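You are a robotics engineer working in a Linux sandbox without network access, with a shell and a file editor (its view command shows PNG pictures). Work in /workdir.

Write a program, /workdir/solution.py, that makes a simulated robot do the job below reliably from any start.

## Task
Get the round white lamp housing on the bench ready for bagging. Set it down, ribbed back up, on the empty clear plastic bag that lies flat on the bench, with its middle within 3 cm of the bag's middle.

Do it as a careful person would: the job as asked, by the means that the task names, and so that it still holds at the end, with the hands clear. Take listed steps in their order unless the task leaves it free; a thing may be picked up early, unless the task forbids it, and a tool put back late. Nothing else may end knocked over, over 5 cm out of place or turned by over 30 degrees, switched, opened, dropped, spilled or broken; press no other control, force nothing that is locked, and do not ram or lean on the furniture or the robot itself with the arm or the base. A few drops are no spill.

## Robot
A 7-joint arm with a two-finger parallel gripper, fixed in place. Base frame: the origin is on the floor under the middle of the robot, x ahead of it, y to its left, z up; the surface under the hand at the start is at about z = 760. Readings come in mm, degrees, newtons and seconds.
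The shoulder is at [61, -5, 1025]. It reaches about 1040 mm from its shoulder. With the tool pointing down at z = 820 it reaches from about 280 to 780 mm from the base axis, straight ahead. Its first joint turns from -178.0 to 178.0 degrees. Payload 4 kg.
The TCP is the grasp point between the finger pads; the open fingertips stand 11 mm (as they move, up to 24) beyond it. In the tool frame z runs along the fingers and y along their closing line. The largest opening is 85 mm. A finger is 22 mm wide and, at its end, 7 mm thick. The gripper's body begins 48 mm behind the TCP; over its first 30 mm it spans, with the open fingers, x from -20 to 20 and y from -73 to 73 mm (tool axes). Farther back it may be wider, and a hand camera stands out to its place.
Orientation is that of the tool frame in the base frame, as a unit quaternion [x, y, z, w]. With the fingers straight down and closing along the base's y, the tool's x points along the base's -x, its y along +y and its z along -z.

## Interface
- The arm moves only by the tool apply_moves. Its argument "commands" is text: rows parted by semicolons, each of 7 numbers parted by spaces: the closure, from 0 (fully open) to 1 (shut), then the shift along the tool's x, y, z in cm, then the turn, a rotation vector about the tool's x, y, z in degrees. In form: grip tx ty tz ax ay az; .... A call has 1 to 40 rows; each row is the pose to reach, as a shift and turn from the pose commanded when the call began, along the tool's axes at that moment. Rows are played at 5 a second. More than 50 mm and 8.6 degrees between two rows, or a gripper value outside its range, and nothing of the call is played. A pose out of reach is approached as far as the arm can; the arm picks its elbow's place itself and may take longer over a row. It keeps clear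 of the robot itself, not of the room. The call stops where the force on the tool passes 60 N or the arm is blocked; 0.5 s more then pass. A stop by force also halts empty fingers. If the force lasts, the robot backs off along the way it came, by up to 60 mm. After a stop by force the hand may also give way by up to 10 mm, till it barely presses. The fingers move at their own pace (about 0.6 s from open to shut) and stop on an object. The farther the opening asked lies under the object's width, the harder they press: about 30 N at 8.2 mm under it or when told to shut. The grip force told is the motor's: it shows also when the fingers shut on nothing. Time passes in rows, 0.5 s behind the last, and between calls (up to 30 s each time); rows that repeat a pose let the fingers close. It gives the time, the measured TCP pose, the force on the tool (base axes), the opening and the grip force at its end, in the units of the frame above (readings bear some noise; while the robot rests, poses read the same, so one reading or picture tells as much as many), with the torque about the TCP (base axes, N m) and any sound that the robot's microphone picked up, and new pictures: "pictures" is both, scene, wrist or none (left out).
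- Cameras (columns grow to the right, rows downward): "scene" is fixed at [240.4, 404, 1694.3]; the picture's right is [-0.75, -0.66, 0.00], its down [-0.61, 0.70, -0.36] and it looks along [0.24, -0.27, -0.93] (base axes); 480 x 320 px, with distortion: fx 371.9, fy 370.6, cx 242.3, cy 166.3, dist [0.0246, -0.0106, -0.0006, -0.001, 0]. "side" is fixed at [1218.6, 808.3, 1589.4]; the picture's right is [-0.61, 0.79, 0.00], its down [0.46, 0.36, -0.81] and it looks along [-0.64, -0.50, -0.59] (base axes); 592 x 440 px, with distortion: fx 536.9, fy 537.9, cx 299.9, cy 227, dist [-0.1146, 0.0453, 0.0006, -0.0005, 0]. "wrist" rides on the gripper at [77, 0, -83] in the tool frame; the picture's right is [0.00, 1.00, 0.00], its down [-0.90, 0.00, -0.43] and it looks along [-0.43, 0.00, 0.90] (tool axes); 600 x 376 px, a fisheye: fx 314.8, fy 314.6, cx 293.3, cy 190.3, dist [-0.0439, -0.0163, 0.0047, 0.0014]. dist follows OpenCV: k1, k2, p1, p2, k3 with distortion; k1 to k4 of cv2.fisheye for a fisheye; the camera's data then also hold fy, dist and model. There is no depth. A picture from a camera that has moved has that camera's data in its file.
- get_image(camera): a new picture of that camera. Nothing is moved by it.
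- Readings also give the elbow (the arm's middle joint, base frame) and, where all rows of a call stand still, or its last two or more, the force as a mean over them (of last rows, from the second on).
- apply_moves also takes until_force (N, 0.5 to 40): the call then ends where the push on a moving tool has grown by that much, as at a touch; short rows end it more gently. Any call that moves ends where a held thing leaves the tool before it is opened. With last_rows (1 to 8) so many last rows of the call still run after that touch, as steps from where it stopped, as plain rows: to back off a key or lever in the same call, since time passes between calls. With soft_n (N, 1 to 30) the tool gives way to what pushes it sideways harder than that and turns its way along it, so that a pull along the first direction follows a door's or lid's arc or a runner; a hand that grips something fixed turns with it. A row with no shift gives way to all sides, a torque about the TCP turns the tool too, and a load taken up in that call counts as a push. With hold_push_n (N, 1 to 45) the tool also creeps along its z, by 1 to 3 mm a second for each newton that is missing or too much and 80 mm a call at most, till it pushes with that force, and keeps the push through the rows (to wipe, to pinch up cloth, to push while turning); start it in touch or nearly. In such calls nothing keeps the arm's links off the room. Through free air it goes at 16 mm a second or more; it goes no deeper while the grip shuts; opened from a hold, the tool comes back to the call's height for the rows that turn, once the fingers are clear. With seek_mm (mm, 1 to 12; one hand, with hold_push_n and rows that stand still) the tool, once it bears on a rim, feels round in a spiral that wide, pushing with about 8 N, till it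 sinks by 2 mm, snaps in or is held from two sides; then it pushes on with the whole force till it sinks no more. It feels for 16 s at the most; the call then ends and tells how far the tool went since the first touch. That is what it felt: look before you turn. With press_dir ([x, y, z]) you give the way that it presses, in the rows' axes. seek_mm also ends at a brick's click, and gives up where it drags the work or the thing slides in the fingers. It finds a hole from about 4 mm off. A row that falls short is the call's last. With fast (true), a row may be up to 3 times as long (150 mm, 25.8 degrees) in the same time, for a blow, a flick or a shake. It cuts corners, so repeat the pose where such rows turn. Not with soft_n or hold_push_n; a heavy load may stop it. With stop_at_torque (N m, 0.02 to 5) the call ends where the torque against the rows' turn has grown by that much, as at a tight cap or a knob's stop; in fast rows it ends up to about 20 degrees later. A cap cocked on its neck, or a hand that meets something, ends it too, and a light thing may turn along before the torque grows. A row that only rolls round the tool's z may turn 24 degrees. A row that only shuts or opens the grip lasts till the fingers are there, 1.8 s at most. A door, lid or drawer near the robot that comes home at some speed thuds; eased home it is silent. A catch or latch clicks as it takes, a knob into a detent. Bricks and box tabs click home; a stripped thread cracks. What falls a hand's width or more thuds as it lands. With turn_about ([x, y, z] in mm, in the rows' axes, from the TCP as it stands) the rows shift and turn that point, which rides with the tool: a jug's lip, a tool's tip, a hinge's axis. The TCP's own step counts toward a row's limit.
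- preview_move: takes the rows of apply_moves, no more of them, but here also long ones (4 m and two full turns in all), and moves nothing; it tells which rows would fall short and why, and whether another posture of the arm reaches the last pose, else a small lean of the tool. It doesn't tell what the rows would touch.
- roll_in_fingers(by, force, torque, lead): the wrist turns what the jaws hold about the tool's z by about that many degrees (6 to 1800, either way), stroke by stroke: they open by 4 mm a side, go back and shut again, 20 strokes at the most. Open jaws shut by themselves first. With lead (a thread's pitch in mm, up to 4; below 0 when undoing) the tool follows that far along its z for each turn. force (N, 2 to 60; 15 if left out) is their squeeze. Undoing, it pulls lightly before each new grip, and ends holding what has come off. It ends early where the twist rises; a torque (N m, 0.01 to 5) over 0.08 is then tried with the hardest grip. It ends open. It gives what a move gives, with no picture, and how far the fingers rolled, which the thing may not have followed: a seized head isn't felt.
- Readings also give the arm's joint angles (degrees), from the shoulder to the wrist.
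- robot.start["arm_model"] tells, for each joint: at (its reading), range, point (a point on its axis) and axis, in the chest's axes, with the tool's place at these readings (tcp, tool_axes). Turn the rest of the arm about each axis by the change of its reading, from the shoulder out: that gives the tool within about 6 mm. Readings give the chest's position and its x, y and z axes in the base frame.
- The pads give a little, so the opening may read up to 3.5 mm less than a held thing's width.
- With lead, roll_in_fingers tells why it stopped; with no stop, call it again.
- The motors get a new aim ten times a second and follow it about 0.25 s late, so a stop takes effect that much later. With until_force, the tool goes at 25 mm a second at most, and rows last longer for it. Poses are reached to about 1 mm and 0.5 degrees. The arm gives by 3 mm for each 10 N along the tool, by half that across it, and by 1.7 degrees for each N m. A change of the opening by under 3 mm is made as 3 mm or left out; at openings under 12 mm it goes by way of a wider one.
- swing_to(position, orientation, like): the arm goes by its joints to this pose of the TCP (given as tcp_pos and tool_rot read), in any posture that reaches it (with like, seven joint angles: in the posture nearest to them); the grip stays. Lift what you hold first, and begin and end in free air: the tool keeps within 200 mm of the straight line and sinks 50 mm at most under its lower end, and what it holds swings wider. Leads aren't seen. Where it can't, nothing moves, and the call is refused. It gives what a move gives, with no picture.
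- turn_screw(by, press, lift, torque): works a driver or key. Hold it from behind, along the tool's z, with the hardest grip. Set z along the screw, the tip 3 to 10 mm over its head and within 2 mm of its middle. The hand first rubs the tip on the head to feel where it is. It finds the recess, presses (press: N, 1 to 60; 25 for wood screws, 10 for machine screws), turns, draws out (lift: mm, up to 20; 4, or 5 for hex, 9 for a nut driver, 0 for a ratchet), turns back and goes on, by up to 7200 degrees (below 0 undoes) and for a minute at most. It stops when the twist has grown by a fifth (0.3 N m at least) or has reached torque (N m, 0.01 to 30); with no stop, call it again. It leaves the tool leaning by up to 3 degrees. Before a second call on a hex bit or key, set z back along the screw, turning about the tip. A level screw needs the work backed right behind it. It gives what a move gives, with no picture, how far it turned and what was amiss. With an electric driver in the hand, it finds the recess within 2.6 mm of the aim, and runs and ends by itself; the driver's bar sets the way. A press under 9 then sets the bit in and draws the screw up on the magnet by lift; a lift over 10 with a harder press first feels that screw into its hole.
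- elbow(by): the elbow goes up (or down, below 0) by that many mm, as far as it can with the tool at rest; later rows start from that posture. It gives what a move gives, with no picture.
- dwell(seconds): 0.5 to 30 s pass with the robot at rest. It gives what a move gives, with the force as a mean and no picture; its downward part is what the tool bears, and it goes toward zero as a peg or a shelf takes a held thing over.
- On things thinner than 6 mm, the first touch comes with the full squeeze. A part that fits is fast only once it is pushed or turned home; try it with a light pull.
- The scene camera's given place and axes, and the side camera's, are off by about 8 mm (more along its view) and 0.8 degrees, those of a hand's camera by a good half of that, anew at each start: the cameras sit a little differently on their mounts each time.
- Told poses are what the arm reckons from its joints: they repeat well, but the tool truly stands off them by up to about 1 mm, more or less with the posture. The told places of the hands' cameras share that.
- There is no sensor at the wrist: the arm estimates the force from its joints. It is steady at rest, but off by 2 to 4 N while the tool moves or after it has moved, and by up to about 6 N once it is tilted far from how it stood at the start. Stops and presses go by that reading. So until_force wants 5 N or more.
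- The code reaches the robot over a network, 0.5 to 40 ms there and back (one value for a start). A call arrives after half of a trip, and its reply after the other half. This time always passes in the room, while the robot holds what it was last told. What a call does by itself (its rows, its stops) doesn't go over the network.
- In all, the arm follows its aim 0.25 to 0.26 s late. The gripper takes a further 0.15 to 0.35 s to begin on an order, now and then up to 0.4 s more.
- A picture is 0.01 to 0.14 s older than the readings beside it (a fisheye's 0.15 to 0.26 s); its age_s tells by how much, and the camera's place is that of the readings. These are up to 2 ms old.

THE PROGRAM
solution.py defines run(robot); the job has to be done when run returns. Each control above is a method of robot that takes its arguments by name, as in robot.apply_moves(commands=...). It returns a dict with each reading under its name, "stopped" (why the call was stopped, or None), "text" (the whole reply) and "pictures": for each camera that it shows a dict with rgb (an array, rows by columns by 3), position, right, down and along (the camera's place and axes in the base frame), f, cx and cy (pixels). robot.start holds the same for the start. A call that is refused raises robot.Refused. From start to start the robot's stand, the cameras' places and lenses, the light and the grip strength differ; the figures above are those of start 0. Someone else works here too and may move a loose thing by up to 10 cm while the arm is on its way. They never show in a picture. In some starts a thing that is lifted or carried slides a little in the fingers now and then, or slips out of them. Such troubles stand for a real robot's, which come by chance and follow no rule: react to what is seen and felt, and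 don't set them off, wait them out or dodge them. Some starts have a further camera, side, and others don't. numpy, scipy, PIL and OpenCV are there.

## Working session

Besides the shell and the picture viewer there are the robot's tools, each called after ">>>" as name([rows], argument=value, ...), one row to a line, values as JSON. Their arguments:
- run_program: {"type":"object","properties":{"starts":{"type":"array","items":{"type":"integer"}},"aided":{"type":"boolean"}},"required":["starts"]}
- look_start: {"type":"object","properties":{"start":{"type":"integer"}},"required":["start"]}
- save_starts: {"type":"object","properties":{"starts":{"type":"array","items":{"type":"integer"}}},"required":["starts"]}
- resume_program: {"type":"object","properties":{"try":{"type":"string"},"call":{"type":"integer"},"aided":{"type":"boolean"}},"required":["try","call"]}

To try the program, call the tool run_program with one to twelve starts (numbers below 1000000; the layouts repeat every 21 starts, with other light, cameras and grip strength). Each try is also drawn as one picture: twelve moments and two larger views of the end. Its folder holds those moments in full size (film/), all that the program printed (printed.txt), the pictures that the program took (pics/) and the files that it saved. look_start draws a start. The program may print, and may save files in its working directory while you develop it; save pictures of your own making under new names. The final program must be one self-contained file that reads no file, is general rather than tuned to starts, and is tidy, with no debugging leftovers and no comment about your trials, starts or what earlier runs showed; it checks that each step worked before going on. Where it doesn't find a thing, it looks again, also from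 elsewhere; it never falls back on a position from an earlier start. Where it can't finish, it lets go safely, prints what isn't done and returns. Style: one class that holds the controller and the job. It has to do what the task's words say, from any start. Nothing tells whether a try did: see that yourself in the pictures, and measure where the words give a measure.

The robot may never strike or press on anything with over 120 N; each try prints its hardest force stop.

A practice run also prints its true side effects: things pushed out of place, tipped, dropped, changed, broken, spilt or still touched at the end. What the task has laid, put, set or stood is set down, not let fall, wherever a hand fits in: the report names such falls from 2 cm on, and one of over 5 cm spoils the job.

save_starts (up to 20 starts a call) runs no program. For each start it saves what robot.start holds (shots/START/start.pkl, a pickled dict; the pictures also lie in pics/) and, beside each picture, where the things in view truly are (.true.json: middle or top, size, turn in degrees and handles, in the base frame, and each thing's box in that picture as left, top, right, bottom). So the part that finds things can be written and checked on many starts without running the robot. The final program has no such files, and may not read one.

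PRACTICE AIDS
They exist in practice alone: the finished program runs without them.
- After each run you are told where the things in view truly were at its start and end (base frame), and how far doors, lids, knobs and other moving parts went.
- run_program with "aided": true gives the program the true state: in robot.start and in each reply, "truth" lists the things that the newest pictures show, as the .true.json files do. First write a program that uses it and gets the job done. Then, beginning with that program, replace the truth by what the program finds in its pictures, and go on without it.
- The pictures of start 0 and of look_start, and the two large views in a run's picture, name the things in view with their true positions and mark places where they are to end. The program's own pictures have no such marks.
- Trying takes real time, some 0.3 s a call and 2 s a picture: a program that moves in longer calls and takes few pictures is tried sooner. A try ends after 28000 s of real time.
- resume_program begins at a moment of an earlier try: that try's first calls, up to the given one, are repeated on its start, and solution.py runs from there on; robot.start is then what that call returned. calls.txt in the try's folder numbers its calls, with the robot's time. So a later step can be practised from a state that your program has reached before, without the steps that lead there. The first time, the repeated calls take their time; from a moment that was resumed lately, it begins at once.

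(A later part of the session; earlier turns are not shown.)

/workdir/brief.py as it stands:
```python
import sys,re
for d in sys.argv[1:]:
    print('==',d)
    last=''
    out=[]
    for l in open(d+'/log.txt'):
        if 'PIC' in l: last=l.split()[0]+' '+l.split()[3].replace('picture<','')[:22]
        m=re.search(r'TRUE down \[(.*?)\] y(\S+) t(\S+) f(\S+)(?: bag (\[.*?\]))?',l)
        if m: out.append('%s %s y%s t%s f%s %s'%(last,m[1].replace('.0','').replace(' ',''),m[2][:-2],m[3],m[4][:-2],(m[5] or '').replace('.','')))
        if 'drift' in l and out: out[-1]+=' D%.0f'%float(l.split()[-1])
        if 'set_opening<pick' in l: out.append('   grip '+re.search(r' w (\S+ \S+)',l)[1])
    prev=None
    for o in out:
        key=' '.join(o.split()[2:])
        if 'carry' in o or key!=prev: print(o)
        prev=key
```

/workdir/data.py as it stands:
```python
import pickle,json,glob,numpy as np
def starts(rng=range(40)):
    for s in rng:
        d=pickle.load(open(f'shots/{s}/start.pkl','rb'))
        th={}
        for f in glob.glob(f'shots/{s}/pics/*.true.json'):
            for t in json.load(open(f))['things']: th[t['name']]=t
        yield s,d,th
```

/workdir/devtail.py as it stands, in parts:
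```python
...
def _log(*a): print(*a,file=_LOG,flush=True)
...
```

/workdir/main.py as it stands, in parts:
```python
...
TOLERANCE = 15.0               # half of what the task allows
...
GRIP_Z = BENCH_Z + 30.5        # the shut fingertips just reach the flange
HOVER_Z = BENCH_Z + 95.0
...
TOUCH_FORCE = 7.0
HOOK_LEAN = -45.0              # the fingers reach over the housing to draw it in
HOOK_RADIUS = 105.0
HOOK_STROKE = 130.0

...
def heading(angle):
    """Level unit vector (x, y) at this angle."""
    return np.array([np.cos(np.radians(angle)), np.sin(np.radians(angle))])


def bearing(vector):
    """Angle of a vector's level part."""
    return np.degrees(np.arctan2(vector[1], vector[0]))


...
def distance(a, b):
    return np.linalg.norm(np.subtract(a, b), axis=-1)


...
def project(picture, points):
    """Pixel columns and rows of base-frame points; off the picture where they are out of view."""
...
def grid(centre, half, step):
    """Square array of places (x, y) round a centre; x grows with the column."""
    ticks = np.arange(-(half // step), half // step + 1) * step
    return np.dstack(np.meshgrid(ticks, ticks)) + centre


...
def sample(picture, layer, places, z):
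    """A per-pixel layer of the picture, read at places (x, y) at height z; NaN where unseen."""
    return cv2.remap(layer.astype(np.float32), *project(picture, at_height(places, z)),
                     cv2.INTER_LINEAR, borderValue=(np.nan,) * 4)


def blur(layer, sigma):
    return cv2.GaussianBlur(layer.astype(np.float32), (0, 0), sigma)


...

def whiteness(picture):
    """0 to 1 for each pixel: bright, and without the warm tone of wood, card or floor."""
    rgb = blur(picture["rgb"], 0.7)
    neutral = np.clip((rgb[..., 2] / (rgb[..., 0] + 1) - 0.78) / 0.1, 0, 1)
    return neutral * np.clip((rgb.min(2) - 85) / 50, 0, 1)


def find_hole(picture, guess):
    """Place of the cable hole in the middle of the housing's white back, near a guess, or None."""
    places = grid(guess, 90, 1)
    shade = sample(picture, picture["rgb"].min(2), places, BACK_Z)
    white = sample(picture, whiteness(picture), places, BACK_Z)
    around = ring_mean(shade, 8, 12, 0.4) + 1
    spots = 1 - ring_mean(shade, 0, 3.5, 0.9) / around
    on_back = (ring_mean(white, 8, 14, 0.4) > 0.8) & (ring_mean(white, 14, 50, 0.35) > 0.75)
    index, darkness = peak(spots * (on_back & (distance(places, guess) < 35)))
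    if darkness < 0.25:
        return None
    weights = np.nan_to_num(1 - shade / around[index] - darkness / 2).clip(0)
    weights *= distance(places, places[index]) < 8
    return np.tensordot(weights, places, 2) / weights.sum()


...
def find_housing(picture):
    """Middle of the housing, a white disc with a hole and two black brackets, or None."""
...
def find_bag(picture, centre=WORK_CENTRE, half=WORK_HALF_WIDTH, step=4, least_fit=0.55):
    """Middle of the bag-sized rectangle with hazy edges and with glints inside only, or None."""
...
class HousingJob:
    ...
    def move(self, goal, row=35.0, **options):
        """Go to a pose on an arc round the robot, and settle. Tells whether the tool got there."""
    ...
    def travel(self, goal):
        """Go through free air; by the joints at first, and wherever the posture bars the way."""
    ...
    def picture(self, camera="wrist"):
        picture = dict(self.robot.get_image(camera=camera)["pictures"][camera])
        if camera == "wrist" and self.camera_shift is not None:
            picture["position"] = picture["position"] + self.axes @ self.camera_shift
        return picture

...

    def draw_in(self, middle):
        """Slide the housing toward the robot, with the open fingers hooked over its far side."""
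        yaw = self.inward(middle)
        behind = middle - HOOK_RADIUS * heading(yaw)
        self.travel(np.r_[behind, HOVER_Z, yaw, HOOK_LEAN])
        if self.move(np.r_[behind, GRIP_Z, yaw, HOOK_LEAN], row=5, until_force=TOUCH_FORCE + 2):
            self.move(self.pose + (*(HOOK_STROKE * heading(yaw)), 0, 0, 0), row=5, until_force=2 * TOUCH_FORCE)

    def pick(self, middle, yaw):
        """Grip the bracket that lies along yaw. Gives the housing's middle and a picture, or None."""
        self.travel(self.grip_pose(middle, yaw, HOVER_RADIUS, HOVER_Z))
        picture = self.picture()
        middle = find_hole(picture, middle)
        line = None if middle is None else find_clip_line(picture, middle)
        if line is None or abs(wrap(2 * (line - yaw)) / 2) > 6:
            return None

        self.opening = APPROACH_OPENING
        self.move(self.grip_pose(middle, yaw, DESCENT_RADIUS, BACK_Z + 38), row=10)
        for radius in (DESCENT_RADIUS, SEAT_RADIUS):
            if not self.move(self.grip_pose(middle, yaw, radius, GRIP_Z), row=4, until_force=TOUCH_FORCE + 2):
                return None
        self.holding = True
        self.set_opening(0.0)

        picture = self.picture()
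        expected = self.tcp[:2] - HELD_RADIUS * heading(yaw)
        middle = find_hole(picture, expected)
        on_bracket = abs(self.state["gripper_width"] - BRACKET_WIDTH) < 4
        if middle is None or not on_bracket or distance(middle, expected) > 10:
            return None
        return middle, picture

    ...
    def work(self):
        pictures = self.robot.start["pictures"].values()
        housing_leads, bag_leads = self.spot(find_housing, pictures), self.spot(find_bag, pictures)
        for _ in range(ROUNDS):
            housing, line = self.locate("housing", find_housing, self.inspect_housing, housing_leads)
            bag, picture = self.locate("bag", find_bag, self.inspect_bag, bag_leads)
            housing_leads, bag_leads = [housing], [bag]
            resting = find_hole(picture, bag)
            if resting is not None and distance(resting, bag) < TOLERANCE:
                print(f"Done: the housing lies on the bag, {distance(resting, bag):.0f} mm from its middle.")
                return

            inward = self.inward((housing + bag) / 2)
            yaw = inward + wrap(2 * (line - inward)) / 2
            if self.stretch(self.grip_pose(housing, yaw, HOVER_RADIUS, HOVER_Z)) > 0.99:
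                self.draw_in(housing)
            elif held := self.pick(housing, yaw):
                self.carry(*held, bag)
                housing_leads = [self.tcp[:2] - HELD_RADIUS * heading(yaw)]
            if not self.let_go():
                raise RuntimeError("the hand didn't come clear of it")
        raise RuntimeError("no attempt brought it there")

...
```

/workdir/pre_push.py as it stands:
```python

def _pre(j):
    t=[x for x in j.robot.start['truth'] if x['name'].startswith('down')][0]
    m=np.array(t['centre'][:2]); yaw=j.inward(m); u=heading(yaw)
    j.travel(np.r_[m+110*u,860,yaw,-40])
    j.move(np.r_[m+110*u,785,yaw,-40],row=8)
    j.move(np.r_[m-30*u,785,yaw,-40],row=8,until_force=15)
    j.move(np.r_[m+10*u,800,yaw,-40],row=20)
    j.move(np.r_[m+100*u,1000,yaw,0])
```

>>> run_program(starts=[9,12], aided=true)

```text
start 9: the program ran to its end; ended at 423 s after 188 calls; force stops 0; side effects: none; picture: runs/016_start9/film.png
truly, at the start (base frame, mm): downlight housing middle [618.0, 422.0, 781.0], turned 140.0 degrees; polybag middle [500.0, 44.0, 760.0]; spring clip middle [558.0, 473.0, 785.0], turned to -0.0 degrees (shut 0.0, open 145.0)
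truly, at the end (base frame, mm): downlight housing middle [498.0, 45.0, 780.0], turned 100.0 degrees; polybag middle [500.0, 44.0, 760.0]; spring clip middle [485.0, 123.0, 783.0], turned to -0.0 degrees (shut 0.0, open 145.0); spring clip middle [511.0, -33.0, 783.0], turned to -0.0 degrees (shut 0.0, open 145.0)
truly, parts that move: spring clip turns from 0 (shut) to 145 (open) degrees: -0 at the start, -0 to -0 on the way, -0 at the end; spring clip turns from 0 (shut) to 145 (open) degrees: -0 at the start, -0 to -0 on the way, -0 at the end; spring clip turns from 0 (shut) to 145 (open) degrees: -0 at the start, -0 to -0 on the way, -0 at the end; spring clip turns from 0 (shut) to 145 (open) degrees: -0 at the start, -0 to -0 on the way, -0 at the end; spring clip turns from 0 (shut) to 145 (open) degrees: -0 at the start, -0 to -0 on the way, -0 at the end; spring clip turns from 0 (shut) to 145 (open) degrees: -0 at the start, -0 to -0 on the way, -0 at the end; spring clip turns from 0 (shut) to 145 (open) degrees: -0 at the start, -0 to -0 on the way, -0 at the end; spring clip turns from 0 (shut) to 145 (open) degrees: -0 at the start, -0 to -0 on the way, -0 at the end
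Done: the housing lies on the bag, 3 mm from its middle.

start 12: the program ran to its end; ended at 348 s after 158 calls; force stops 0; side effects: none; picture: runs/016_start12/film.png
truly, at the start (base frame, mm): downlight housing middle [618.0, 372.0, 781.0], turned 140.0 degrees; polybag middle [500.0, -6.0, 760.0]
truly, at the end (base frame, mm): downlight housing middle [504.0, -10.0, 780.0], turned 105.0 degrees; polybag middle [500.0, -6.0, 760.0]; spring clip middle [483.0, 67.0, 783.0], turned to -0.0 degrees (shut 0.0, open 145.0); spring clip middle [525.0, -86.0, 783.0], turned to -0.0 degrees (shut 0.0, open 145.0)
truly, parts that move: spring clip turns from 0 (shut) to 145 (open) degrees: -0 at the start, -0 to -0 on the way, -0 at the end; spring clip turns from 0 (shut) to 145 (open) degrees: -0 at the start, -0 to -0 on the way, -0 at the end; spring clip turns from 0 (shut) to 145 (open) degrees: -0 at the start, -0 to -0 on the way, -0 at the end; spring clip turns from 0 (shut) to 145 (open) degrees: -0 at the start, -0 to -0 on the way, -0 at the end; spring clip turns from 0 (shut) to 145 (open) degrees: -0 at the start, -0 to -0 on the way, -0 at the end; spring clip turns from 0 (shut) to 145 (open) degrees: -0 at the start, -0 to -0 on the way, -0 at the end; spring clip turns from 0 (shut) to 145 (open) degrees: -0 at the start, -0 to -0 on the way, -0 at the end; spring clip turns from 0 (shut) to 145 (open) degrees: -0 at the start, -0 to -0 on the way, -0 at the end
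Done: the housing lies on the bag, 3 mm from its middle.
```

```bash
cd /workdir && grep -B0 -A2 "draw_in" runs/016_start9/log.txt | grep "draw_in\|TRUE" | head -12 | cut -c1-200; grep -c draw_in runs/016_start*/log.txt; python brief.py runs/016_start9 runs/016_start12 | grep -v carry | cut -c1-70 | head -50
```

```text
21 apply travel<draw_in t 48.3 [779.4, 545.8, 852.7] F [0.4, -2.6, -1.1] w 85.2 0.0 J [37, 68, 0, 42, -2, 25, 2]  
22 apply draw_in t 51.8 [780.3, 546.5, 790.3] F [-0.5, -2.5, 0.0] w 85.2 0.1 J [37, 73, 0, 43, -2, 19, 2]  
23 apply draw_in t 55.1 [744.1, 512.6, 800.2] F [-1.9, -2.5, -1.0] w 85.2 0.1 J [36, 65, -1, 62, -1, 7, 2] STOP stopped in row 14: the force on the tool changed by as much as was asked; the commanded 
29 apply travel<draw_in t 69.4 [777.9, 534.4, 855.0] F [-1.7, -3.6, -2.0] w 85.2 0.2 J [37, 66, 1, 46, -3, 23, 2]  
30 apply draw_in t 72.9 [776.9, 535.1, 790.6] F [-2.1, -1.3, 0.2] w 85.2 0.1 J [37, 72, 0, 47, -3, 17, 3]  
31 apply draw_in t 75.9 [745.1, 505.9, 798.8] F [0.2, -3.9, -1.3] w 85.2 0.3 J [36, 65, 0, 63, -2, 6, 3] STOP stopped in row 12: the force on the tool changed by as much as was asked; the commanded po
37 apply travel<draw_in t 89.8 [776.4, 526.1, 853.8] F [-3.1, -2.5, -1.5] w 85.2 0.2 J [36, 65, 1, 48, -3, 22, 3]  
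38 apply draw_in t 93.3 [777.7, 526.6, 790.7] F [-1.8, -2.4, 0.2] w 85.2 0.0 J [36, 71, 0, 48, -3, 16, 3]  
39 apply draw_in t 96.2 [746.3, 497.3, 797.4] F [-1.5, -2.9, -1.4] w 85.2 0.0 J [36, 64, 0, 64, -3, 5, 4] STOP stopped in row 12: the force on the tool changed by as much as was asked; the commanded p
45 apply travel<draw_in t 110.1 [778.4, 516.6, 852.6] F [-1.0, -1.9, -2.1] w 85.2 0.0 J [36, 65, 1, 50, -3, 20, 3]  
46 apply draw_in t 113.6 [777.3, 517.7, 791.0] F [-1.7, -2.5, -1.5] w 85.2 0.1 J [36, 70, 1, 50, -4, 15, 3]  
47 apply draw_in t 116.6 [745.4, 486.7, 799.2] F [-1.8, -2.4, -1.0] w 85.2 0.2 J [35, 63, 0, 66, -3, 5, 4] STOP stopped in row 12: the force on the tool changed by as much as was asked; the commanded 
runs/016_start12/log.txt:39
runs/016_start9/log.txt:51
== runs/016_start9
 618,422,781 y140 t1 f760 [500  40]
8 view<calibrate<inspect 696,483,780 y141 t0 f760 [500  40]
26 view<inspect_housing<l 693,472,780 y139 t0 f760 [500  40]
34 view<inspect_housing<l 693,464,780 y135 t0 f760 [500  40]
42 view<inspect_housing<l 693,456,780 y132 t0 f760 [500  40]
50 view<inspect_housing<l 692,448,780 y128 t0 f760 [500  40]
58 view<inspect_housing<l 693,438,780 y126 t0 f760 [500  40]
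66 view<inspect_housing<l 693,434,780 y125 t0 f760 [500  40]
74 view<inspect_housing<l 693,425,780 y122 t0 f760 [500  40]
82 view<inspect_housing<l 693,418,780 y120 t0 f760 [500  40]
90 view<inspect_housing<l 693,410,780 y116 t0 f760 [500  40]
98 view<inspect_housing<l 693,404,780 y113 t0 f760 [500  40]
106 view<inspect_housing<l 693,397,780 y112 t0 f760 [500  40]
114 view<inspect_housing<l 694,391,780 y110 t0 f760 [500  40]
122 view<inspect_housing<l 694,383,780 y109 t0 f760 [500  40]
130 view<inspect_housing<l 693,374,780 y105 t0 f760 [500  40]
138 view<inspect_housing<l 693,366,780 y103 t0 f760 [500  40]
146 view<inspect_housing<l 691,351,780 y101 t0 f760 [500  40]
154 view<inspect_housing<l 690,341,780 y99 t0 f760 [500  40]
   grip 35.5 28.7
163 pick 691,346,780 y99 t0 f760 [500  40]
186 view<inspect_housing<l 498,45,780 y100 t0 f760 [500  40]
== runs/016_start12
 618,372,781 y140 t1 f760 [500 -10]
8 view<calibrate<inspect 701,427,780 y140 t0 f760 [500 -10]
26 view<inspect_housing<l 693,415,780 y138 t0 f760 [500 -10]
34 view<inspect_housing<l 693,409,780 y135 t0 f760 [500 -10]
42 view<inspect_housing<l 693,399,780 y129 t0 f760 [500 -10]
50 view<inspect_housing<l 693,392,780 y127 t0 f760 [500 -10]
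58 view<inspect_housing<l 693,385,780 y124 t0 f760 [500 -10]
66 view<inspect_housing<l 693,379,780 y121 t0 f760 [500 -10]
74 view<inspect_housing<l 693,371,780 y117 t0 f760 [500 -10]
82 view<inspect_housing<l 693,365,780 y113 t0 f760 [500 -10]
90 view<inspect_housing<l 693,361,780 y112 t0 f760 [500 -10]
98 view<inspect_housing<l 694,354,780 y110 t0 f760 [500 -10]
106 view<inspect_housing<l 694,346,780 y109 t0 f760 [500 -10]
114 view<inspect_housing<l 694,338,780 y108 t0 f760 [500 -10]
122 view<inspect_housing<l 694,334,780 y106 t0 f760 [500 -10]
   grip 35.5 31.0
131 pick 694,337,780 y105 t0 f760 [500 -10]
156 view<inspect_housing<l 504,-10,780 y105 t0 f760 [50025 -1025]
```

```bash
cd /workdir && python - <<'EOF'
s=open('main.py').read()
def rep(a,b):
    global s
    assert s.count(a)==1,a
    s=s.replace(a,b)
old=s[s.index('    def draw_in'):s.index('    def pick(')]
new='''    def draw_in(self, middle, yaw):
        """Slide the housing along yaw into gripping reach, with the open fingers hooked behind it."""
        behind = middle - HOOK_RADIUS * heading(yaw)
        self.travel(np.r_[behind, HOVER_Z, yaw, HOOK_LEAN])
        if self.move(np.r_[behind, GRIP_Z, yaw, HOOK_LEAN], row=5, until_force=TOUCH_FORCE + 2):
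            goal = self.pose + (*(HOOK_STROKE * heading(yaw)), 0, 0, 0)
            self.move(goal, row=5, until_force=2 * TOUCH_FORCE, soft_n=4)

'''
s=s.replace(old,new)
rep('self.draw_in(housing)','self.draw_in(housing, bearing(bag - housing))')
rep('HOOK_STROKE = 130.0','HOOK_STROKE = 150.0')
open('main.py','w').write(s)
EOF
cat main.py devtail.py pre_push.py > solution.py
```

```text
(no output)
```

>>> run_program(starts=[9], aided=true)

```text
start 9: the program ran to its end; ended at 150 s after 82 calls; force stops 0; side effects: none; picture: runs/017_start9/film.png
truly, at the start (base frame, mm): downlight housing middle [618.0, 422.0, 781.0], turned 140.0 degrees; polybag middle [500.0, 44.0, 760.0]; spring clip middle [558.0, 473.0, 785.0], turned to -0.0 degrees (shut 0.0, open 145.0)
truly, at the end (base frame, mm): downlight housing middle [503.0, 45.0, 780.0], turned 134.0 degrees; polybag middle [500.0, 44.0, 760.0]; spring clip middle [448.0, 102.0, 783.0], turned to -0.0 degrees (shut 0.0, open 145.0); spring clip middle [558.0, -12.0, 783.0], turned to -0.0 degrees (shut 0.0, open 145.0)
truly, parts that move: spring clip turns from 0 (shut) to 145 (open) degrees: -0 at the start, -0 to -0 on the way, -0 at the end; spring clip turns from 0 (shut) to 145 (open) degrees: -0 at the start, -0 to -0 on the way, -0 at the end; spring clip turns from 0 (shut) to 145 (open) degrees: -0 at the start, -0 to -0 on the way, -0 at the end; spring clip turns from 0 (shut) to 145 (open) degrees: -0 at the start, -0 to -0 on the way, -0 at the end; spring clip turns from 0 (shut) to 145 (open) degrees: -0 at the start, -0 to -0 on the way, -0 at the end; spring clip turns from 0 (shut) to 145 (open) degrees: -0 at the start, -0 to -0 on the way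, -0 at the end; spring clip turns from 0 (shut) to 145 (open) degrees: -0 at the start, -0 to -0 on the way, -0 at the end; spring clip turns from 0 (shut) to 145 (open) degrees: -0 at the start, -0 to -0 on the way, -0 at the end
Done: the housing lies on the bag, 4 mm from its middle.
```

```bash
cd /workdir && grep "draw_in" runs/017_start9/log.txt | cut -c1-220; python brief.py runs/017_start9 | grep -v carry | cut -c1-70 | head -50
```

```text
21 apply travel<draw_in t 47.7 [739.4, 579.0, 854.4] F [-2.2, -3.8, -0.1] w 85.2 0.0 J [28, 73, -21, 33, -10, 38, 45]  
22 apply draw_in t 51.2 [740.5, 578.2, 790.8] F [-2.7, -1.8, -0.2] w 85.2 0.1 J [27, 78, -23, 34, -10, 33, 48]  
23 apply draw_in t 55.4 [718.5, 497.7, 797.1] F [-0.6, -1.4, -0.7] w 85.2 0.1 J [16, 70, -30, 59, -10, 21, 56] STOP stopped in row 19: the force on the tool changed by as much as was asked; the commanded po 
31 apply travel<draw_in t 70.9 [740.3, 525.6, 852.6] F [-1.6, -3.0, 0.0] w 85.2 0.1 J [24, 67, -17, 48, -20, 31, 52]  
32 apply draw_in t 74.4 [740.5, 527.6, 790.5] F [-0.6, -2.8, -0.7] w 85.2 0.1 J [23, 72, -20, 48, -20, 26, 56]  
33 apply draw_in t 78.5 [718.8, 452.2, 798.6] F [-1.5, -3.9, -1.9] w 85.2 0.1 J [13, 66, -27, 65, -18, 20, 64] STOP stopped in row 18: the force on the tool changed by as much as was asked; the commanded po 
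41 apply travel<draw_in t 93.3 [745.1, 480.4, 853.9] F [-1.6, -2.8, -0.5] w 85.2 0.1 J [21, 63, -13, 56, -31, 27, 60]  
42 apply draw_in t 96.9 [745.9, 479.7, 790.9] F [-1.3, -4.1, 0.4] w 85.2 0.0 J [20, 68, -17, 57, -31, 22, 65]  
43 apply draw_in t 101.2 [719.3, 400.4, 797.9] F [-1.7, -2.2, -1.6] w 85.2 0.1 J [8, 63, -27, 74, -28, 14, 75] STOP stopped in row 20: the force on the tool changed by as much as was asked; the commanded po 
== runs/017_start9
 618,422,781 y140 t1 f760 [500  40]
8 view<calibrate<inspect 696,483,780 y141 t0 f760 [500  40]
26 view<inspect_housing<l 693,433,780 y140 t0 f760 [500  40]
36 view<inspect_housing<l 694,388,780 y139 t0 f760 [500  40]
46 view<inspect_housing<l 689,337,780 y134 t0 f760 [500  40]
   grip 35.5 28.4
57 pick 691,335,780 y134 t0 f760 [500  40]
80 view<inspect_housing<l 503,45,780 y134 t0 f760 [50025  40  ]
```

View /workdir/runs/017_start9/film.png

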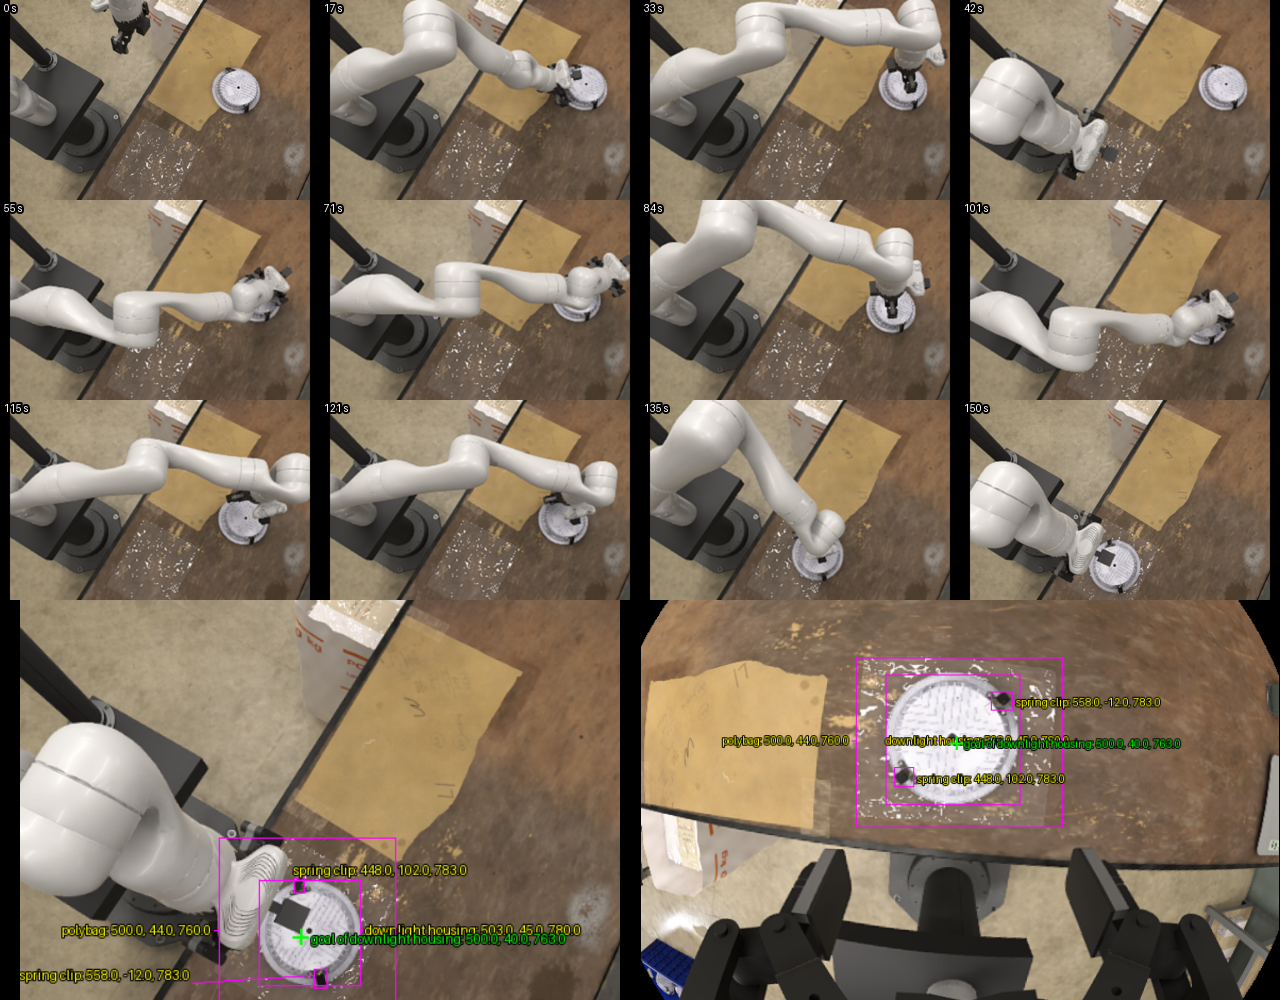

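```bash
cd /workdir && cat > pre_fault.py <<'EOF'

def _pre(j):
    n={'spot':0,'pick':0,'carry':0}
    sp,pk,ca=j.spot,j.pick,j.carry
    j.cameras=['wrist']
    def spot(f,p):
        n['spot']+=1
        return [[],[np.array([350.,-480.])]][n['spot']-1] if n['spot']<=2 else sp(f,p)
    def pick(m,yaw):
        global find_hole
        n['pick']+=1; k=n['pick']; _log('PICK',k)
        if k==1: return pk(m+(-70,60),yaw)
        off={2:-25*heading(yaw),3:22*heading(yaw+90),4:40*heading(yaw)}.get(k)
        if off is None: return pk(m,yaw)
        gp=j.grip_pose
        j.grip_pose=lambda mid,y,r,z: gp(mid+(off if z<850 else 0),y,r,z)
        r=pk(m,yaw); j.grip_pose=gp; _log('picked',r is not None)
        return r
    def carry(m,ref,goal):
        n['carry']+=1
        return ca(m,ref,goal+((60,-75) if n['carry']==1 else 0))
    j.spot,j.pick,j.carry=spot,pick,carry
EOF
cat main.py devtail.py pre_fault.py > solution.py
```

```text
(no output)
```

>>> run_program(starts=[13,18], aided=true)

```text
start 13: the program ran to its end; ended at 186 s after 110 calls; force stops 0; side effects: none; picture: runs/018_start13/film.png
truly, at the start (base frame, mm): downlight housing middle [618.0, 422.0, 781.0], turned 140.0 degrees; polybag middle [500.0, 44.0, 760.0]; spring clip middle [558.0, 473.0, 785.0], turned to -0.0 degrees (shut 0.0, open 145.0); spring clip middle [679.0, 371.0, 783.0], turned to -0.0 degrees (shut 0.0, open 145.0)
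truly, at the end (base frame, mm): downlight housing middle [500.0, 37.0, 780.0], turned 142.0 degrees; polybag middle [500.0, 44.0, 760.0]; spring clip middle [438.0, 86.0, 783.0], turned to -0.0 degrees (shut 0.0, open 145.0); spring clip middle [562.0, -12.0, 783.0], turned to -0.0 degrees (shut 0.0, open 145.0)
truly, parts that move: spring clip turns from 0 (shut) to 145 (open) degrees: -0 at the start, -0 to -0 on the way, -0 at the end; spring clip turns from 0 (shut) to 145 (open) degrees: -0 at the start, -0 to -0 on the way, -0 at the end; spring clip turns from 0 (shut) to 145 (open) degrees: -0 at the start, -0 to -0 on the way, -0 at the end; spring clip turns from 0 (shut) to 145 (open) degrees: -0 at the start, -0 to -0 on the way, -0 at the end; spring clip turns from 0 (shut) to 145 (open) degrees: -0 at the start, -0 to -0 on the way, -0 at the end; spring clip turns from 0 (shut) to 145 (open) degrees: -0 at the start, -0 to -0 on the way, -0 at the end; spring clip turns from 0 (shut) to 145 (open) degrees: -0 at the start, -0 to -0 on the way, -0 at the end; spring clip turns from 0 (shut) to 145 (open) degrees: -0 at the start, -0 to -0 on the way, -0 at the end
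The housing has shifted in the fingers; setting it down for a new grip.
Done: the housing lies on the bag, 4 mm from its middle.

start 18: the program ran to its end; ended at 205 s after 128 calls; force stops 0; side effects: none; picture: runs/018_start18/film.png
truly, at the start (base frame, mm): downlight housing middle [618.0, 372.0, 781.0], turned 140.0 degrees; polybag middle [500.0, -6.0, 760.0]
truly, at the end (base frame, mm): downlight housing middle [505.0, -11.0, 780.0], turned 136.0 degrees; polybag middle [501.0, -7.0, 760.0]; spring clip middle [448.0, 44.0, 783.0], turned to -0.0 degrees (shut 0.0, open 145.0); spring clip middle [562.0, -66.0, 783.0], turned to -0.0 degrees (shut 0.0, open 145.0)
truly, parts that move: spring clip turns from 0 (shut) to 145 (open) degrees: -0 at the start, -0 to -0 on the way, -0 at the end; spring clip turns from 0 (shut) to 145 (open) degrees: -0 at the start, -0 to -0 on the way, -0 at the end; spring clip turns from 0 (shut) to 145 (open) degrees: -0 at the start, -0 to -0 on the way, -0 at the end; spring clip turns from 0 (shut) to 145 (open) degrees: -0 at the start, -0 to -0 on the way, -0 at the end; spring clip turns from 0 (shut) to 145 (open) degrees: -0 at the start, -0 to -0 on the way, -0 at the end; spring clip turns from 0 (shut) to 145 (open) degrees: -0 at the start, -0 to -0 on the way, -0 at the end; spring clip turns from 0 (shut) to 145 (open) degrees: -0 at the start, -0 to -0 on the way, -0 at the end; spring clip turns from 0 (shut) to 145 (open) degrees: -0 at the start, -0 to -0 on the way, -0 at the end
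The housing has shifted in the fingers; setting it down for a new grip.
The housing has shifted in the fingers; setting it down for a new grip.
Done: the housing lies on the bag, 5 mm from its middle.
```

```bash
cd /workdir && grep -v "TRUE\|PIC \|calibrate" runs/018_start18/log.txt | sed 's/ J \[[^]]*\]//; s/stopped in row/row/; s/the force on the tool.*/force/; s/travel<//' | cut -c1-125 | head -92
```

```text
1 swing view<locate t 7.8 [491.3, 2.7, 1089.6] F [1.3, -0.3, -0.8] w 85.2 0.0  
2 apply view<locate t 8.9 [491.6, 3.5, 1089.9] F [0.8, -0.2, -0.4] w 85.2 0.0  
       find_housing -> [610.4, 383.2]
       find_hole -> [615.0, 377.2]
       find_hole -> [612.1, 372.4]
       find_hole -> [614.1, 366.1]
10 apply view<inspect_housing t 20.2 [567.9, 352.5, 919.7] F [0.5, 0.4, -1.0] w 85.2 0.0  
       find_housing -> [620.0, 371.2]
       find_clip_line -> 141.0
12 apply view<inspect_bag t 27.2 [318.6, -432.2, 1089.4] F [0.3, -0.9, -1.2] w 85.2 0.0  
       find_bag -> None
14 apply view<locate t 29.2 [323.0, -434.4, 1089.6] F [0.5, -0.8, -1.2] w 85.2 0.0  
       find_bag -> [496.8, -12.2]
16 apply view<inspect_bag t 33.7 [444.2, -10.6, 1087.8] F [0.4, 0.2, -0.3] w 85.2 0.0  
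       find_bag -> [500.7, -8.1]
       find_hole -> None
PICK 1
18 apply pick<pick t 39.4 [497.2, 474.4, 857.1] F [0.9, -0.7, -1.7] w 85.2 0.0  
       find_hole -> None
20 apply view<inspect_housing t 42.6 [575.6, 342.0, 919.8] F [0.7, -0.4, -0.1] w 85.2 0.0  
       find_housing -> [619.8, 371.4]
       find_clip_line -> 140.0
22 apply view<inspect_bag t 46.5 [448.5, -6.7, 1090.2] F [1.6, -0.1, 0.5] w 85.2 0.1  
       find_bag -> [500.8, -10.1]
       find_hole -> None
PICK 2
24 apply pick<pick t 51.6 [569.1, 413.4, 854.6] F [0.2, -1.2, 0.2] w 85.2 0.0  
       find_hole -> [619.2, 370.7]
       find_clip_line -> 140.0
26 apply pick<pick t 53.2 [571.3, 411.1, 833.8] F [-0.4, -1.7, -0.5] w 60.0 0.0  
27 apply pick<pick t 55.0 [571.4, 412.0, 822.4] F [-1.4, -2.1, -0.5] w 60.5 0.1 STOP row 6: force
picked False
28 apply let_go t 56.6 [567.4, 414.3, 854.3] F [0.0, -1.2, 0.0] w 60.0 0.0  
29 apply view<inspect_housing t 59.9 [575.8, 342.5, 919.6] F [1.7, -0.1, -1.2] w 85.2 0.0  
       find_housing -> [620.2, 371.6]
       find_clip_line -> 140.0
31 apply view<inspect_bag t 63.8 [449.7, -8.8, 1090.1] F [1.0, 0.3, 0.1] w 85.2 0.1  
       find_bag -> [500.8, -10.1]
       find_hole -> None
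PICK 3
33 apply pick<pick t 68.7 [571.0, 412.6, 853.4] F [-0.4, -1.3, -0.1] w 85.2 0.0  
       find_hole -> [619.6, 370.4]
       find_clip_line -> 141.0
35 apply pick<pick t 70.5 [538.0, 410.3, 834.3] F [1.9, -1.4, 0.8] w 60.0 0.1  
36 apply pick<pick t 73.6 [537.9, 409.9, 790.0] F [0.7, -0.6, -1.1] w 60.5 0.2  
37 apply pick<pick t 75.3 [549.6, 400.9, 790.9] F [0.6, -0.5, -0.2] w 60.5 0.0  
38 apply set_opening<pick<pick t 76.8 [549.7, 400.7, 791.7] F [-0.2, -1.9, 2.9] w 13.5 29.9  
       find_hole -> [616.1, 345.4]
picked False
40 apply set_opening<let_go t 79.2 [549.4, 400.4, 790.8] F [0.4, -0.8, -0.2] w 60.0 0.1  
41 apply let_go t 81.4 [545.4, 404.5, 855.6] F [0.0, -0.1, -1.9] w 60.0 0.1  
42 apply view<inspect_housing t 84.7 [576.2, 342.5, 919.0] F [-0.4, -0.2, -0.1] w 84.8 0.0  
       find_housing -> [623.4, 354.2]
       find_clip_line -> 139.0
44 apply view<inspect_bag t 88.6 [449.4, -8.2, 1090.8] F [1.2, 0.5, -1.3] w 84.8 0.0  
       find_bag -> [500.8, -10.1]
       find_hole -> None
PICK 4
46 apply pick<pick t 93.8 [574.8, 396.6, 855.4] F [0.7, -1.8, -0.6] w 84.8 0.1  
       find_hole -> [622.5, 353.2]
       find_clip_line -> 139.0
48 apply pick<pick t 96.2 [526.2, 437.5, 834.1] F [-0.3, -1.8, -1.6] w 60.0 0.2  
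49 apply pick<pick t 99.3 [525.7, 437.5, 790.0] F [0.2, -0.7, -0.5] w 60.0 0.0  
50 apply pick<pick t 101.0 [536.6, 427.7, 790.4] F [-0.4, 0.1, 0.7] w 60.0 0.0  
51 apply set_opening<pick<pick t 103.5 [536.6, 427.7, 790.5] F [-0.4, 0.1, 0.7] w 0.0 24.1  
       find_hole -> None
picked False
53 apply set_opening<let_go t 105.9 [536.6, 427.7, 790.6] F [-0.5, 0.1, 0.7] w 59.5 0.0  
54 apply let_go t 108.0 [533.2, 430.9, 855.0] F [0.2, -2.1, -0.3] w 59.5 0.1  
55 apply view<inspect_housing t 111.2 [578.1, 325.9, 919.6] F [0.2, -0.7, 1.0] w 85.2 0.1  
       find_housing -> [623.3, 354.4]
       find_clip_line -> 138.0
57 apply view<inspect_bag t 115.1 [449.5, -8.0, 1090.1] F [0.2, -0.6, -1.1] w 85.2 0.0  
       find_bag -> [500.8, -10.1]
       find_hole -> None
PICK 5
59 apply pick<pick t 120.1 [573.7, 398.8, 854.6] F [1.3, -1.1, -0.7] w 85.2 0.0  
       find_hole -> [622.6, 353.2]
       find_clip_line -> 139.0
61 apply pick<pick t 121.7 [558.0, 410.9, 834.3] F [1.2, 0.2, 0.3] w 60.5 0.1  
62 apply pick<pick t 124.8 [556.6, 412.3, 789.8] F [1.6, -1.1, -0.2] w 60.5 0.1  
63 apply pick<pick t 126.6 [567.9, 402.2, 791.1] F [0.1, -0.2, 0.0] w 60.5 0.4  
64 apply set_opening<pick<pick t 128.1 [568.0, 402.8, 792.3] F [0.5, -1.5, 2.5] w 35.5 29.8  
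       find_hole -> [625.5, 347.5]
66 apply carry<carry t 129.5 [568.1, 402.2, 805.2] F [1.6, -0.8, -1.8] w 35.5 30.4  
       drift -> 0.08363184
68 apply carry<carry t 131.3 [561.4, 359.7, 806.7] F [-0.9, -0.2, -2.1] w 35.5 30.0  
       drift -> 0.11016009
70 apply carry<carry t 133.1 [554.4, 316.5, 805.3] F [0.4, -0.4, -2.4] w 35.5 29.9  
       drift -> 0.14140965
72 apply carry<carry t 134.8 [549.2, 273.0, 806.8] F [0.0, 0.7, -2.4] w 35.5 30.0  
       drift -> 0.17296864
```

```bash
cd /workdir && cat > t_light.py <<'EOF'
import glob,pickle,numpy as np,collections,sys,cv2
import main as M
from multiprocessing import Pool
def load(d):
    P={}
    for f in sorted(glob.glob(d+'/*wrist.pkl')):
        D=pickle.load(open(f,'rb')); w=D['who']; p=D['pic']
        k='close' if w.startswith('picture<view<inspect_h') else 'wide' if 'inspect_bag' in w else ('hover' if p['position'][2]>900 else 'grip') if w=='picture<pick' else None
        if k=='wide' and 'wide' in P: k='end'; P[k]=p
        elif k and k not in P: P[k]=p
    return P
def pert(p,g=1,c=0,b=0,n=0):
    x=p['rgb'].astype(np.float32)*g*np.array([1+c,1,1-c])
    if b: x=cv2.GaussianBlur(x,(0,0),b)
    x=x+np.random.default_rng(0).normal(0,n,x.shape) if n else x
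    return dict(p,rgb=np.clip(x,0,255).astype(np.uint8))
PS=dict(dark=dict(g=.72),bright=dict(g=1.3),warm=dict(c=.06),cold=dict(c=-.06),soft=dict(b=1.3),noise=dict(n=7))
def one(d):
    cv2.setNumThreads(1)
    P=load(d); m=M.find_housing(P['close']); b=M.find_bag(P['wide'],P['wide']['position'][:2],340,2,.65)
    st=[]
    for k in('close','hover','grip'):
        px=M.sample(P[k],P[k]['rgb'],M.grid(m,35,2),M.BACK_Z).reshape(-1,3); v=np.nanmedian(px,0); st+=[v.min(),v[2]/v[0]]
    v=np.median(P['wide']['rgb'][20:60,250:350].reshape(-1,3),0); st+=[v.min(),v[2]/v[0]]
    bad=[]
    for nm,a in PS.items():
        r=M.find_housing(pert(P['close'],**a))
        if r is None or M.distance(r,m)>3: bad.append(nm+' close')
        for k in('hover','grip'):
            r=M.find_hole(pert(P[k],**a),m)
            if r is None or M.distance(r,m)>20: bad.append(nm+' '+k)
        for k in('wide','end'):
            q=pert(P[k],**a); r=M.find_bag(q,b,340,2,.65)
            if r is None or M.distance(r,b)>8: bad.append(nm+' '+k)
        if M.find_hole(q,b) is None: bad.append(nm+' endhole')
    return st,bad
if __name__=='__main__':
    ds=sorted(sum([glob.glob(a) for a in sys.argv[1:]],[]))
    with Pool(2) as Pl: R=Pl.map(one,ds)
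    S=np.array([r[0] for r in R]); np.set_printoptions(precision=2,suppress=True)
    print('close(min,b/r) hover grip bench'); print(S.min(0)); print(np.median(S,0)); print(S.max(0))
    print(len(ds),collections.Counter(sum([r[1] for r in R],[])))
EOF
time python t_light.py 'runs/009_*' 'runs/010_*' 'runs/015_*'
```

```text
close(min,b/r) hover grip bench
[191.22   0.95 182.84   0.95 152.9    0.93  67.     0.61]
[239.32   1.   209.27   1.02 181.71   1.02  84.     0.67]
[254.94   1.08 253.39   1.1  232.89   1.1  116.     0.74]
28 Counter({'dark grip': 12, 'warm grip': 7, 'warm hover': 6, 'warm close': 2, 'warm endhole': 2, 'dark hover': 1})
real	2m48.325s
user	4m20.439s
sys	0m10.503s
```

```bash
cd /workdir && python - <<'EOF'
s=open('main.py').read()
a='''(rgb[..., 0] + 1) - 0.78) / 0.1, 0, 1)
    return neutral * np.clip((rgb.min(2) - 85) / 50, 0, 1)'''
assert a in s
s=s.replace(a,'''(rgb[..., 0] + 1) - 0.74) / 0.08, 0, 1)
    return neutral * np.clip((rgb.min(2) - 70) / 40, 0, 1)''')
open('main.py','w').write(s)
EOF
cat > t_start.py <<'EOF'
import numpy as np,collections,cv2,sys
import main as M
from data import starts
from t_light import pert
cnt=collections.Counter()
for s,d,th in starts():
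    c=np.array(th['downlight housing']['centre'][:2])
    for cam,p in d['pictures'].items():
        for nm,a in dict(plain={},coldbright=dict(g=1.2,c=-.04),warmdark=dict(g=.8,c=.04)).items():
            m=M.find_housing(pert(p,**a))
            cnt[cam,nm,'none' if m is None else ('ok' if np.linalg.norm(m-c)<60 else 'BAD')]+=1
print(sorted(cnt.items()))
EOF
time python t_light.py 'runs/009_*' 'runs/010_*' 'runs/015_*'; python t_start.py
```

```text
close(min,b/r) hover grip bench
[191.22   0.95 182.84   0.95 152.9    0.93  67.     0.61]
[239.32   1.   209.27   1.02 181.71   1.02  84.     0.67]
[254.94   1.08 253.39   1.1  232.89   1.1  116.     0.74]
28 Counter({'bright end': 2})
[(('scene', 'coldbright', 'ok'), 40), (('scene', 'plain', 'ok'), 40), (('scene', 'warmdark', 'ok'), 40), (('side', 'coldbright', 'ok'), 40), (('side', 'plain', 'ok'), 40), (('side', 'warmdark', 'ok'), 40), (('wrist', 'coldbright', 'BAD'), 5), (('wrist', 'coldbright', 'none'), 5), (('wrist', 'coldbright', 'ok'), 30), (('wrist', 'plain', 'BAD'), 3), (('wrist', 'plain', 'none'), 7), (('wrist', 'plain', 'ok'), 30), (('wrist', 'warmdark', 'none'), 10), (('wrist', 'warmdark', 'ok'), 30)]
real	2m32.941s
user	4m22.165s
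sys	0m9.502s
```

```bash
cd /workdir && cat > t_bad.py <<'EOF'
import numpy as np,cv2,glob
import main as M
from data import starts
from t_light import pert,load
ims=[]
for s,d,th in starts():
    c=np.array(th['downlight housing']['centre'][:2])
    p=d['pictures']['wrist']
    for a in ({},dict(g=1.2,c=-.04)):
        q=pert(p,**a); m=M.find_housing(q)
        if m is not None and np.linalg.norm(m-c)>60:
            print(s,list(d['pictures']),a,m.round())
            u,v=M.project(p,np.array([[*m,796.]]))
            im=q['rgb'][:,:,::-1].copy(); cv2.circle(im,(int(u[0]),int(v[0])),14,(0,0,255),1); ims.append(im); break
cv2.imwrite('v1.png',np.vstack([np.hstack(ims[:2]),np.hstack(ims[2:4])]))
for d in sorted(glob.glob('runs/009_*')+glob.glob('runs/01[05]_*')):
    P=load(d); b=M.find_bag(P['end'],P['end']['position'][:2],340,2,.65)
    q=pert(P['end'],g=1.3); r=M.find_bag(q,b,340,2,.65)
    if r is None or M.distance(r,b)>8: print(d,b,r,M.find_housing(q),M.find_housing(P['end']),np.median(P['end']['rgb'].min(2)))
EOF
python t_bad.py
```

```text
2 ['scene', 'wrist', 'side'] {'g': 1.2, 'c': -0.04} [306. 556.]
11 ['scene', 'wrist', 'side'] {} [242. 497.]
22 ['scene', 'wrist', 'side'] {'g': 1.2, 'c': -0.04} [489. -71.]
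34 ['scene', 'wrist', 'side'] {'g': 1.2, 'c': -0.04} [579. 359.]
37 ['scene', 'wrist', 'side'] {} [300. 182.]
38 ['scene', 'wrist', 'side'] {} [211. 464.]
runs/010_start14 [496.93020101  -8.20121835] None [525.9565366  -90.17842868] [525.97722034 -90.17632021] 98.0
runs/015_start202 [497.90243669  42.66040201] None [527.28622352 -37.10716541] [488.45482963 -41.20267916] 102.0
```

View /workdir/v1.png

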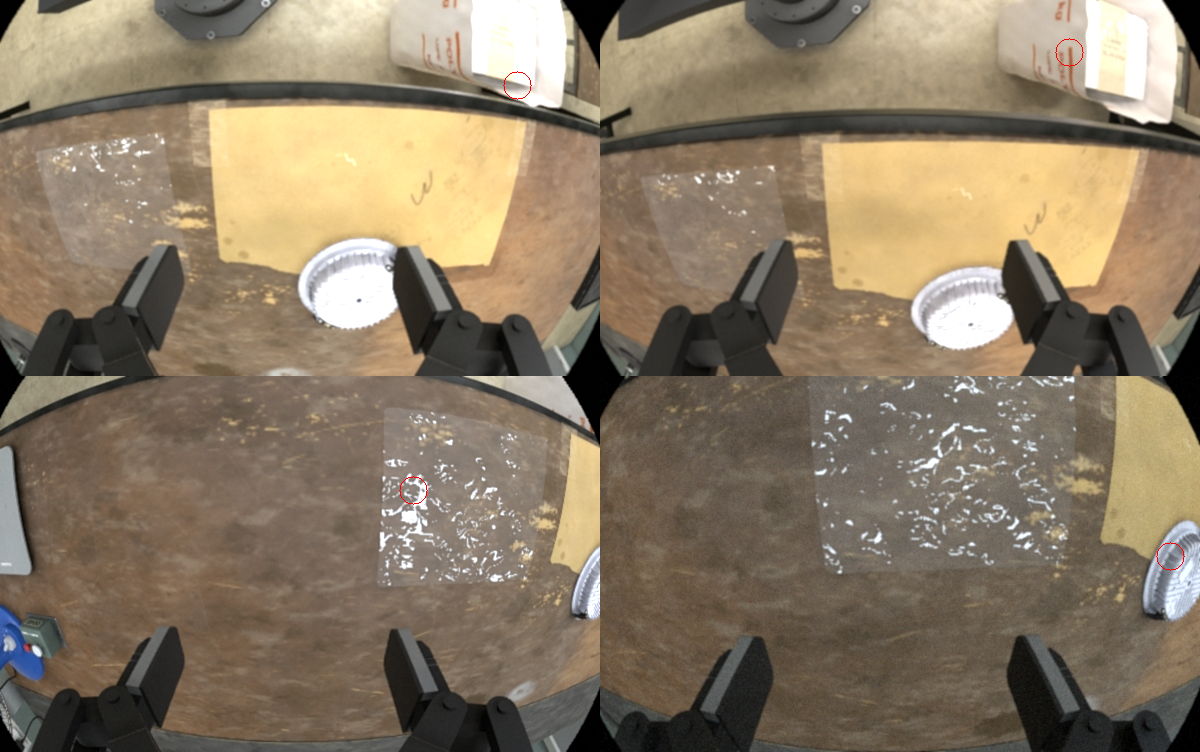

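```bash
cd /workdir && python - <<'EOF'
s=open('main.py').read()
old=s[s.index('def whiteness'):s.index('def find_hole')]
new='''def whiteness(picture):
    """0 to 1 for each pixel: bright for this picture, and without the warm tone of wood or card."""
    rgb = blur(picture["rgb"], 0.7)
    neutral = np.clip((rgb[..., 2] / (rgb[..., 0] + 1) - 0.75) / 0.08, 0, 1)
    ground, top = np.percentile(rgb.min(2), (25, 99.8))
    return neutral * np.clip(((rgb.min(2) - ground) / (top - ground + 1) - 0.2) / 0.15, 0, 1)


'''
s=s.replace(old,new)
a='''            if resting is not None and distance(resting, bag) < TOLERANCE:
'''
assert a in s
s=s.replace(a,'''            if resting is not None and distance([resting, housing], bag).max() < TOLERANCE:
''')
open('main.py','w').write(s)
EOF
cat > t_scores.py <<'EOF'
import numpy as np,cv2,glob,sys,collections
import main as M
from data import starts
from t_light import pert,load
from multiprocessing import Pool
PS=dict(plain={},coldbright=dict(g=1.2,c=-.04),warmdark=dict(g=.75,c=.05))
def run(p):
    log={}; pk=M.peak
    def spy(l):
        r=pk(l); log[sys._getframe(1).f_code.co_name]=r[1]; return r
    M.peak=spy; m=M.find_housing(p); M.peak=pk
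    return m,[log.get(k,0) for k in('find_housing','find_hole','find_clip_line')]
def one(job):
    cv2.setNumThreads(1); out=[]
    if isinstance(job,int):
        s,d,th=next(starts([job])); c=np.array(th['downlight housing']['centre'][:2])
        items=[(cam,p,c) for cam,p in d['pictures'].items()]
    else:
        P=load(job); c=P['close']['position'][:2]
        items=[('close',P['close'],c),('wide',P['wide'],c),('end',P['end'],P['end']['position'][:2])]
        for k in('hover','grip'):
            for nm,a in PS.items():
                r=M.find_hole(pert(P[k],**a),c); out.append((k,nm,'none' if r is None else 'ok',[0,0,0]))
    for k,p,c in items:
        for nm,a in PS.items():
            m,sc=run(pert(p,**a))
            out.append((k,nm,'none' if m is None else 'ok' if M.distance(m,c)<50 else 'BAD',sc))
    return out
if __name__=='__main__':
    jobs=list(range(40))+sorted(glob.glob('runs/009_*')+glob.glob('runs/01[05]_*'))
    with Pool(2) as Pl: R=sum(Pl.map(one,jobs),[])
    G=collections.defaultdict(list)
    for k,nm,r,sc in R: G[k,r].append((nm,sc))
    np.set_printoptions(precision=2,suppress=True)
    for k in sorted(G):
        S=np.array([x[1] for x in G[k]])
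        print(k,dict(collections.Counter(x[0] for x in G[k])),*(('min',S.min(0),'med',np.median(S,0)) if k[1]=='ok' else (S.tolist().__len__(),S.round(2).tolist()[:6]) if k[1]=='BAD' else ()))
EOF
time python t_scores.py
```

```text
('close', 'ok') {'plain': 28, 'coldbright': 28, 'warmdark': 28} min [0.99 0.78 0.32] med [0.99 0.9  0.39]
('end', 'BAD') {'coldbright': 1} 1 [[0.75, 0.29, 0.18]]
('end', 'none') {'coldbright': 2}
('end', 'ok') {'plain': 28, 'coldbright': 25, 'warmdark': 28} min [0.67 0.36 0.29] med [0.93 0.68 0.34]
('grip', 'ok') {'plain': 28, 'coldbright': 28, 'warmdark': 28} min [0 0 0] med [0. 0. 0.]
('hover', 'ok') {'plain': 28, 'coldbright': 28, 'warmdark': 28} min [0 0 0] med [0. 0. 0.]
('scene', 'ok') {'plain': 40, 'coldbright': 40, 'warmdark': 40} min [0.82 0.49 0.13] med [0.99 0.74 0.26]
('side', 'none') {'warmdark': 1}
('side', 'ok') {'plain': 40, 'coldbright': 40, 'warmdark': 39} min [0.98 0.4  0.11] med [1.   0.74 0.21]
('wide', 'none') {'plain': 1, 'coldbright': 1, 'warmdark': 1}
('wide', 'ok') {'plain': 27, 'coldbright': 27, 'warmdark': 27} min [0.99 0.39 0.14] med [1.   0.57 0.18]
('wrist', 'BAD') {'plain': 2, 'coldbright': 5, 'warmdark': 1} 8 [[0.42, 0.29, 0.36], [0.46, 0.28, 0.36], [0.43, 0.3, 0.35], [0.52, 0.38, 0.24], [0.51, 0.39, 0.19], [0.43, 0.27, 0.4]]
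('wrist', 'none') {'plain': 8, 'warmdark': 9, 'coldbright': 5}
('wrist', 'ok') {'plain': 30, 'coldbright': 30, 'warmdark': 30} min [0.96 0.27 0.11] med [1.   0.49 0.2 ]
real	0m49.807s
user	1m29.272s
sys	0m5.050s
```

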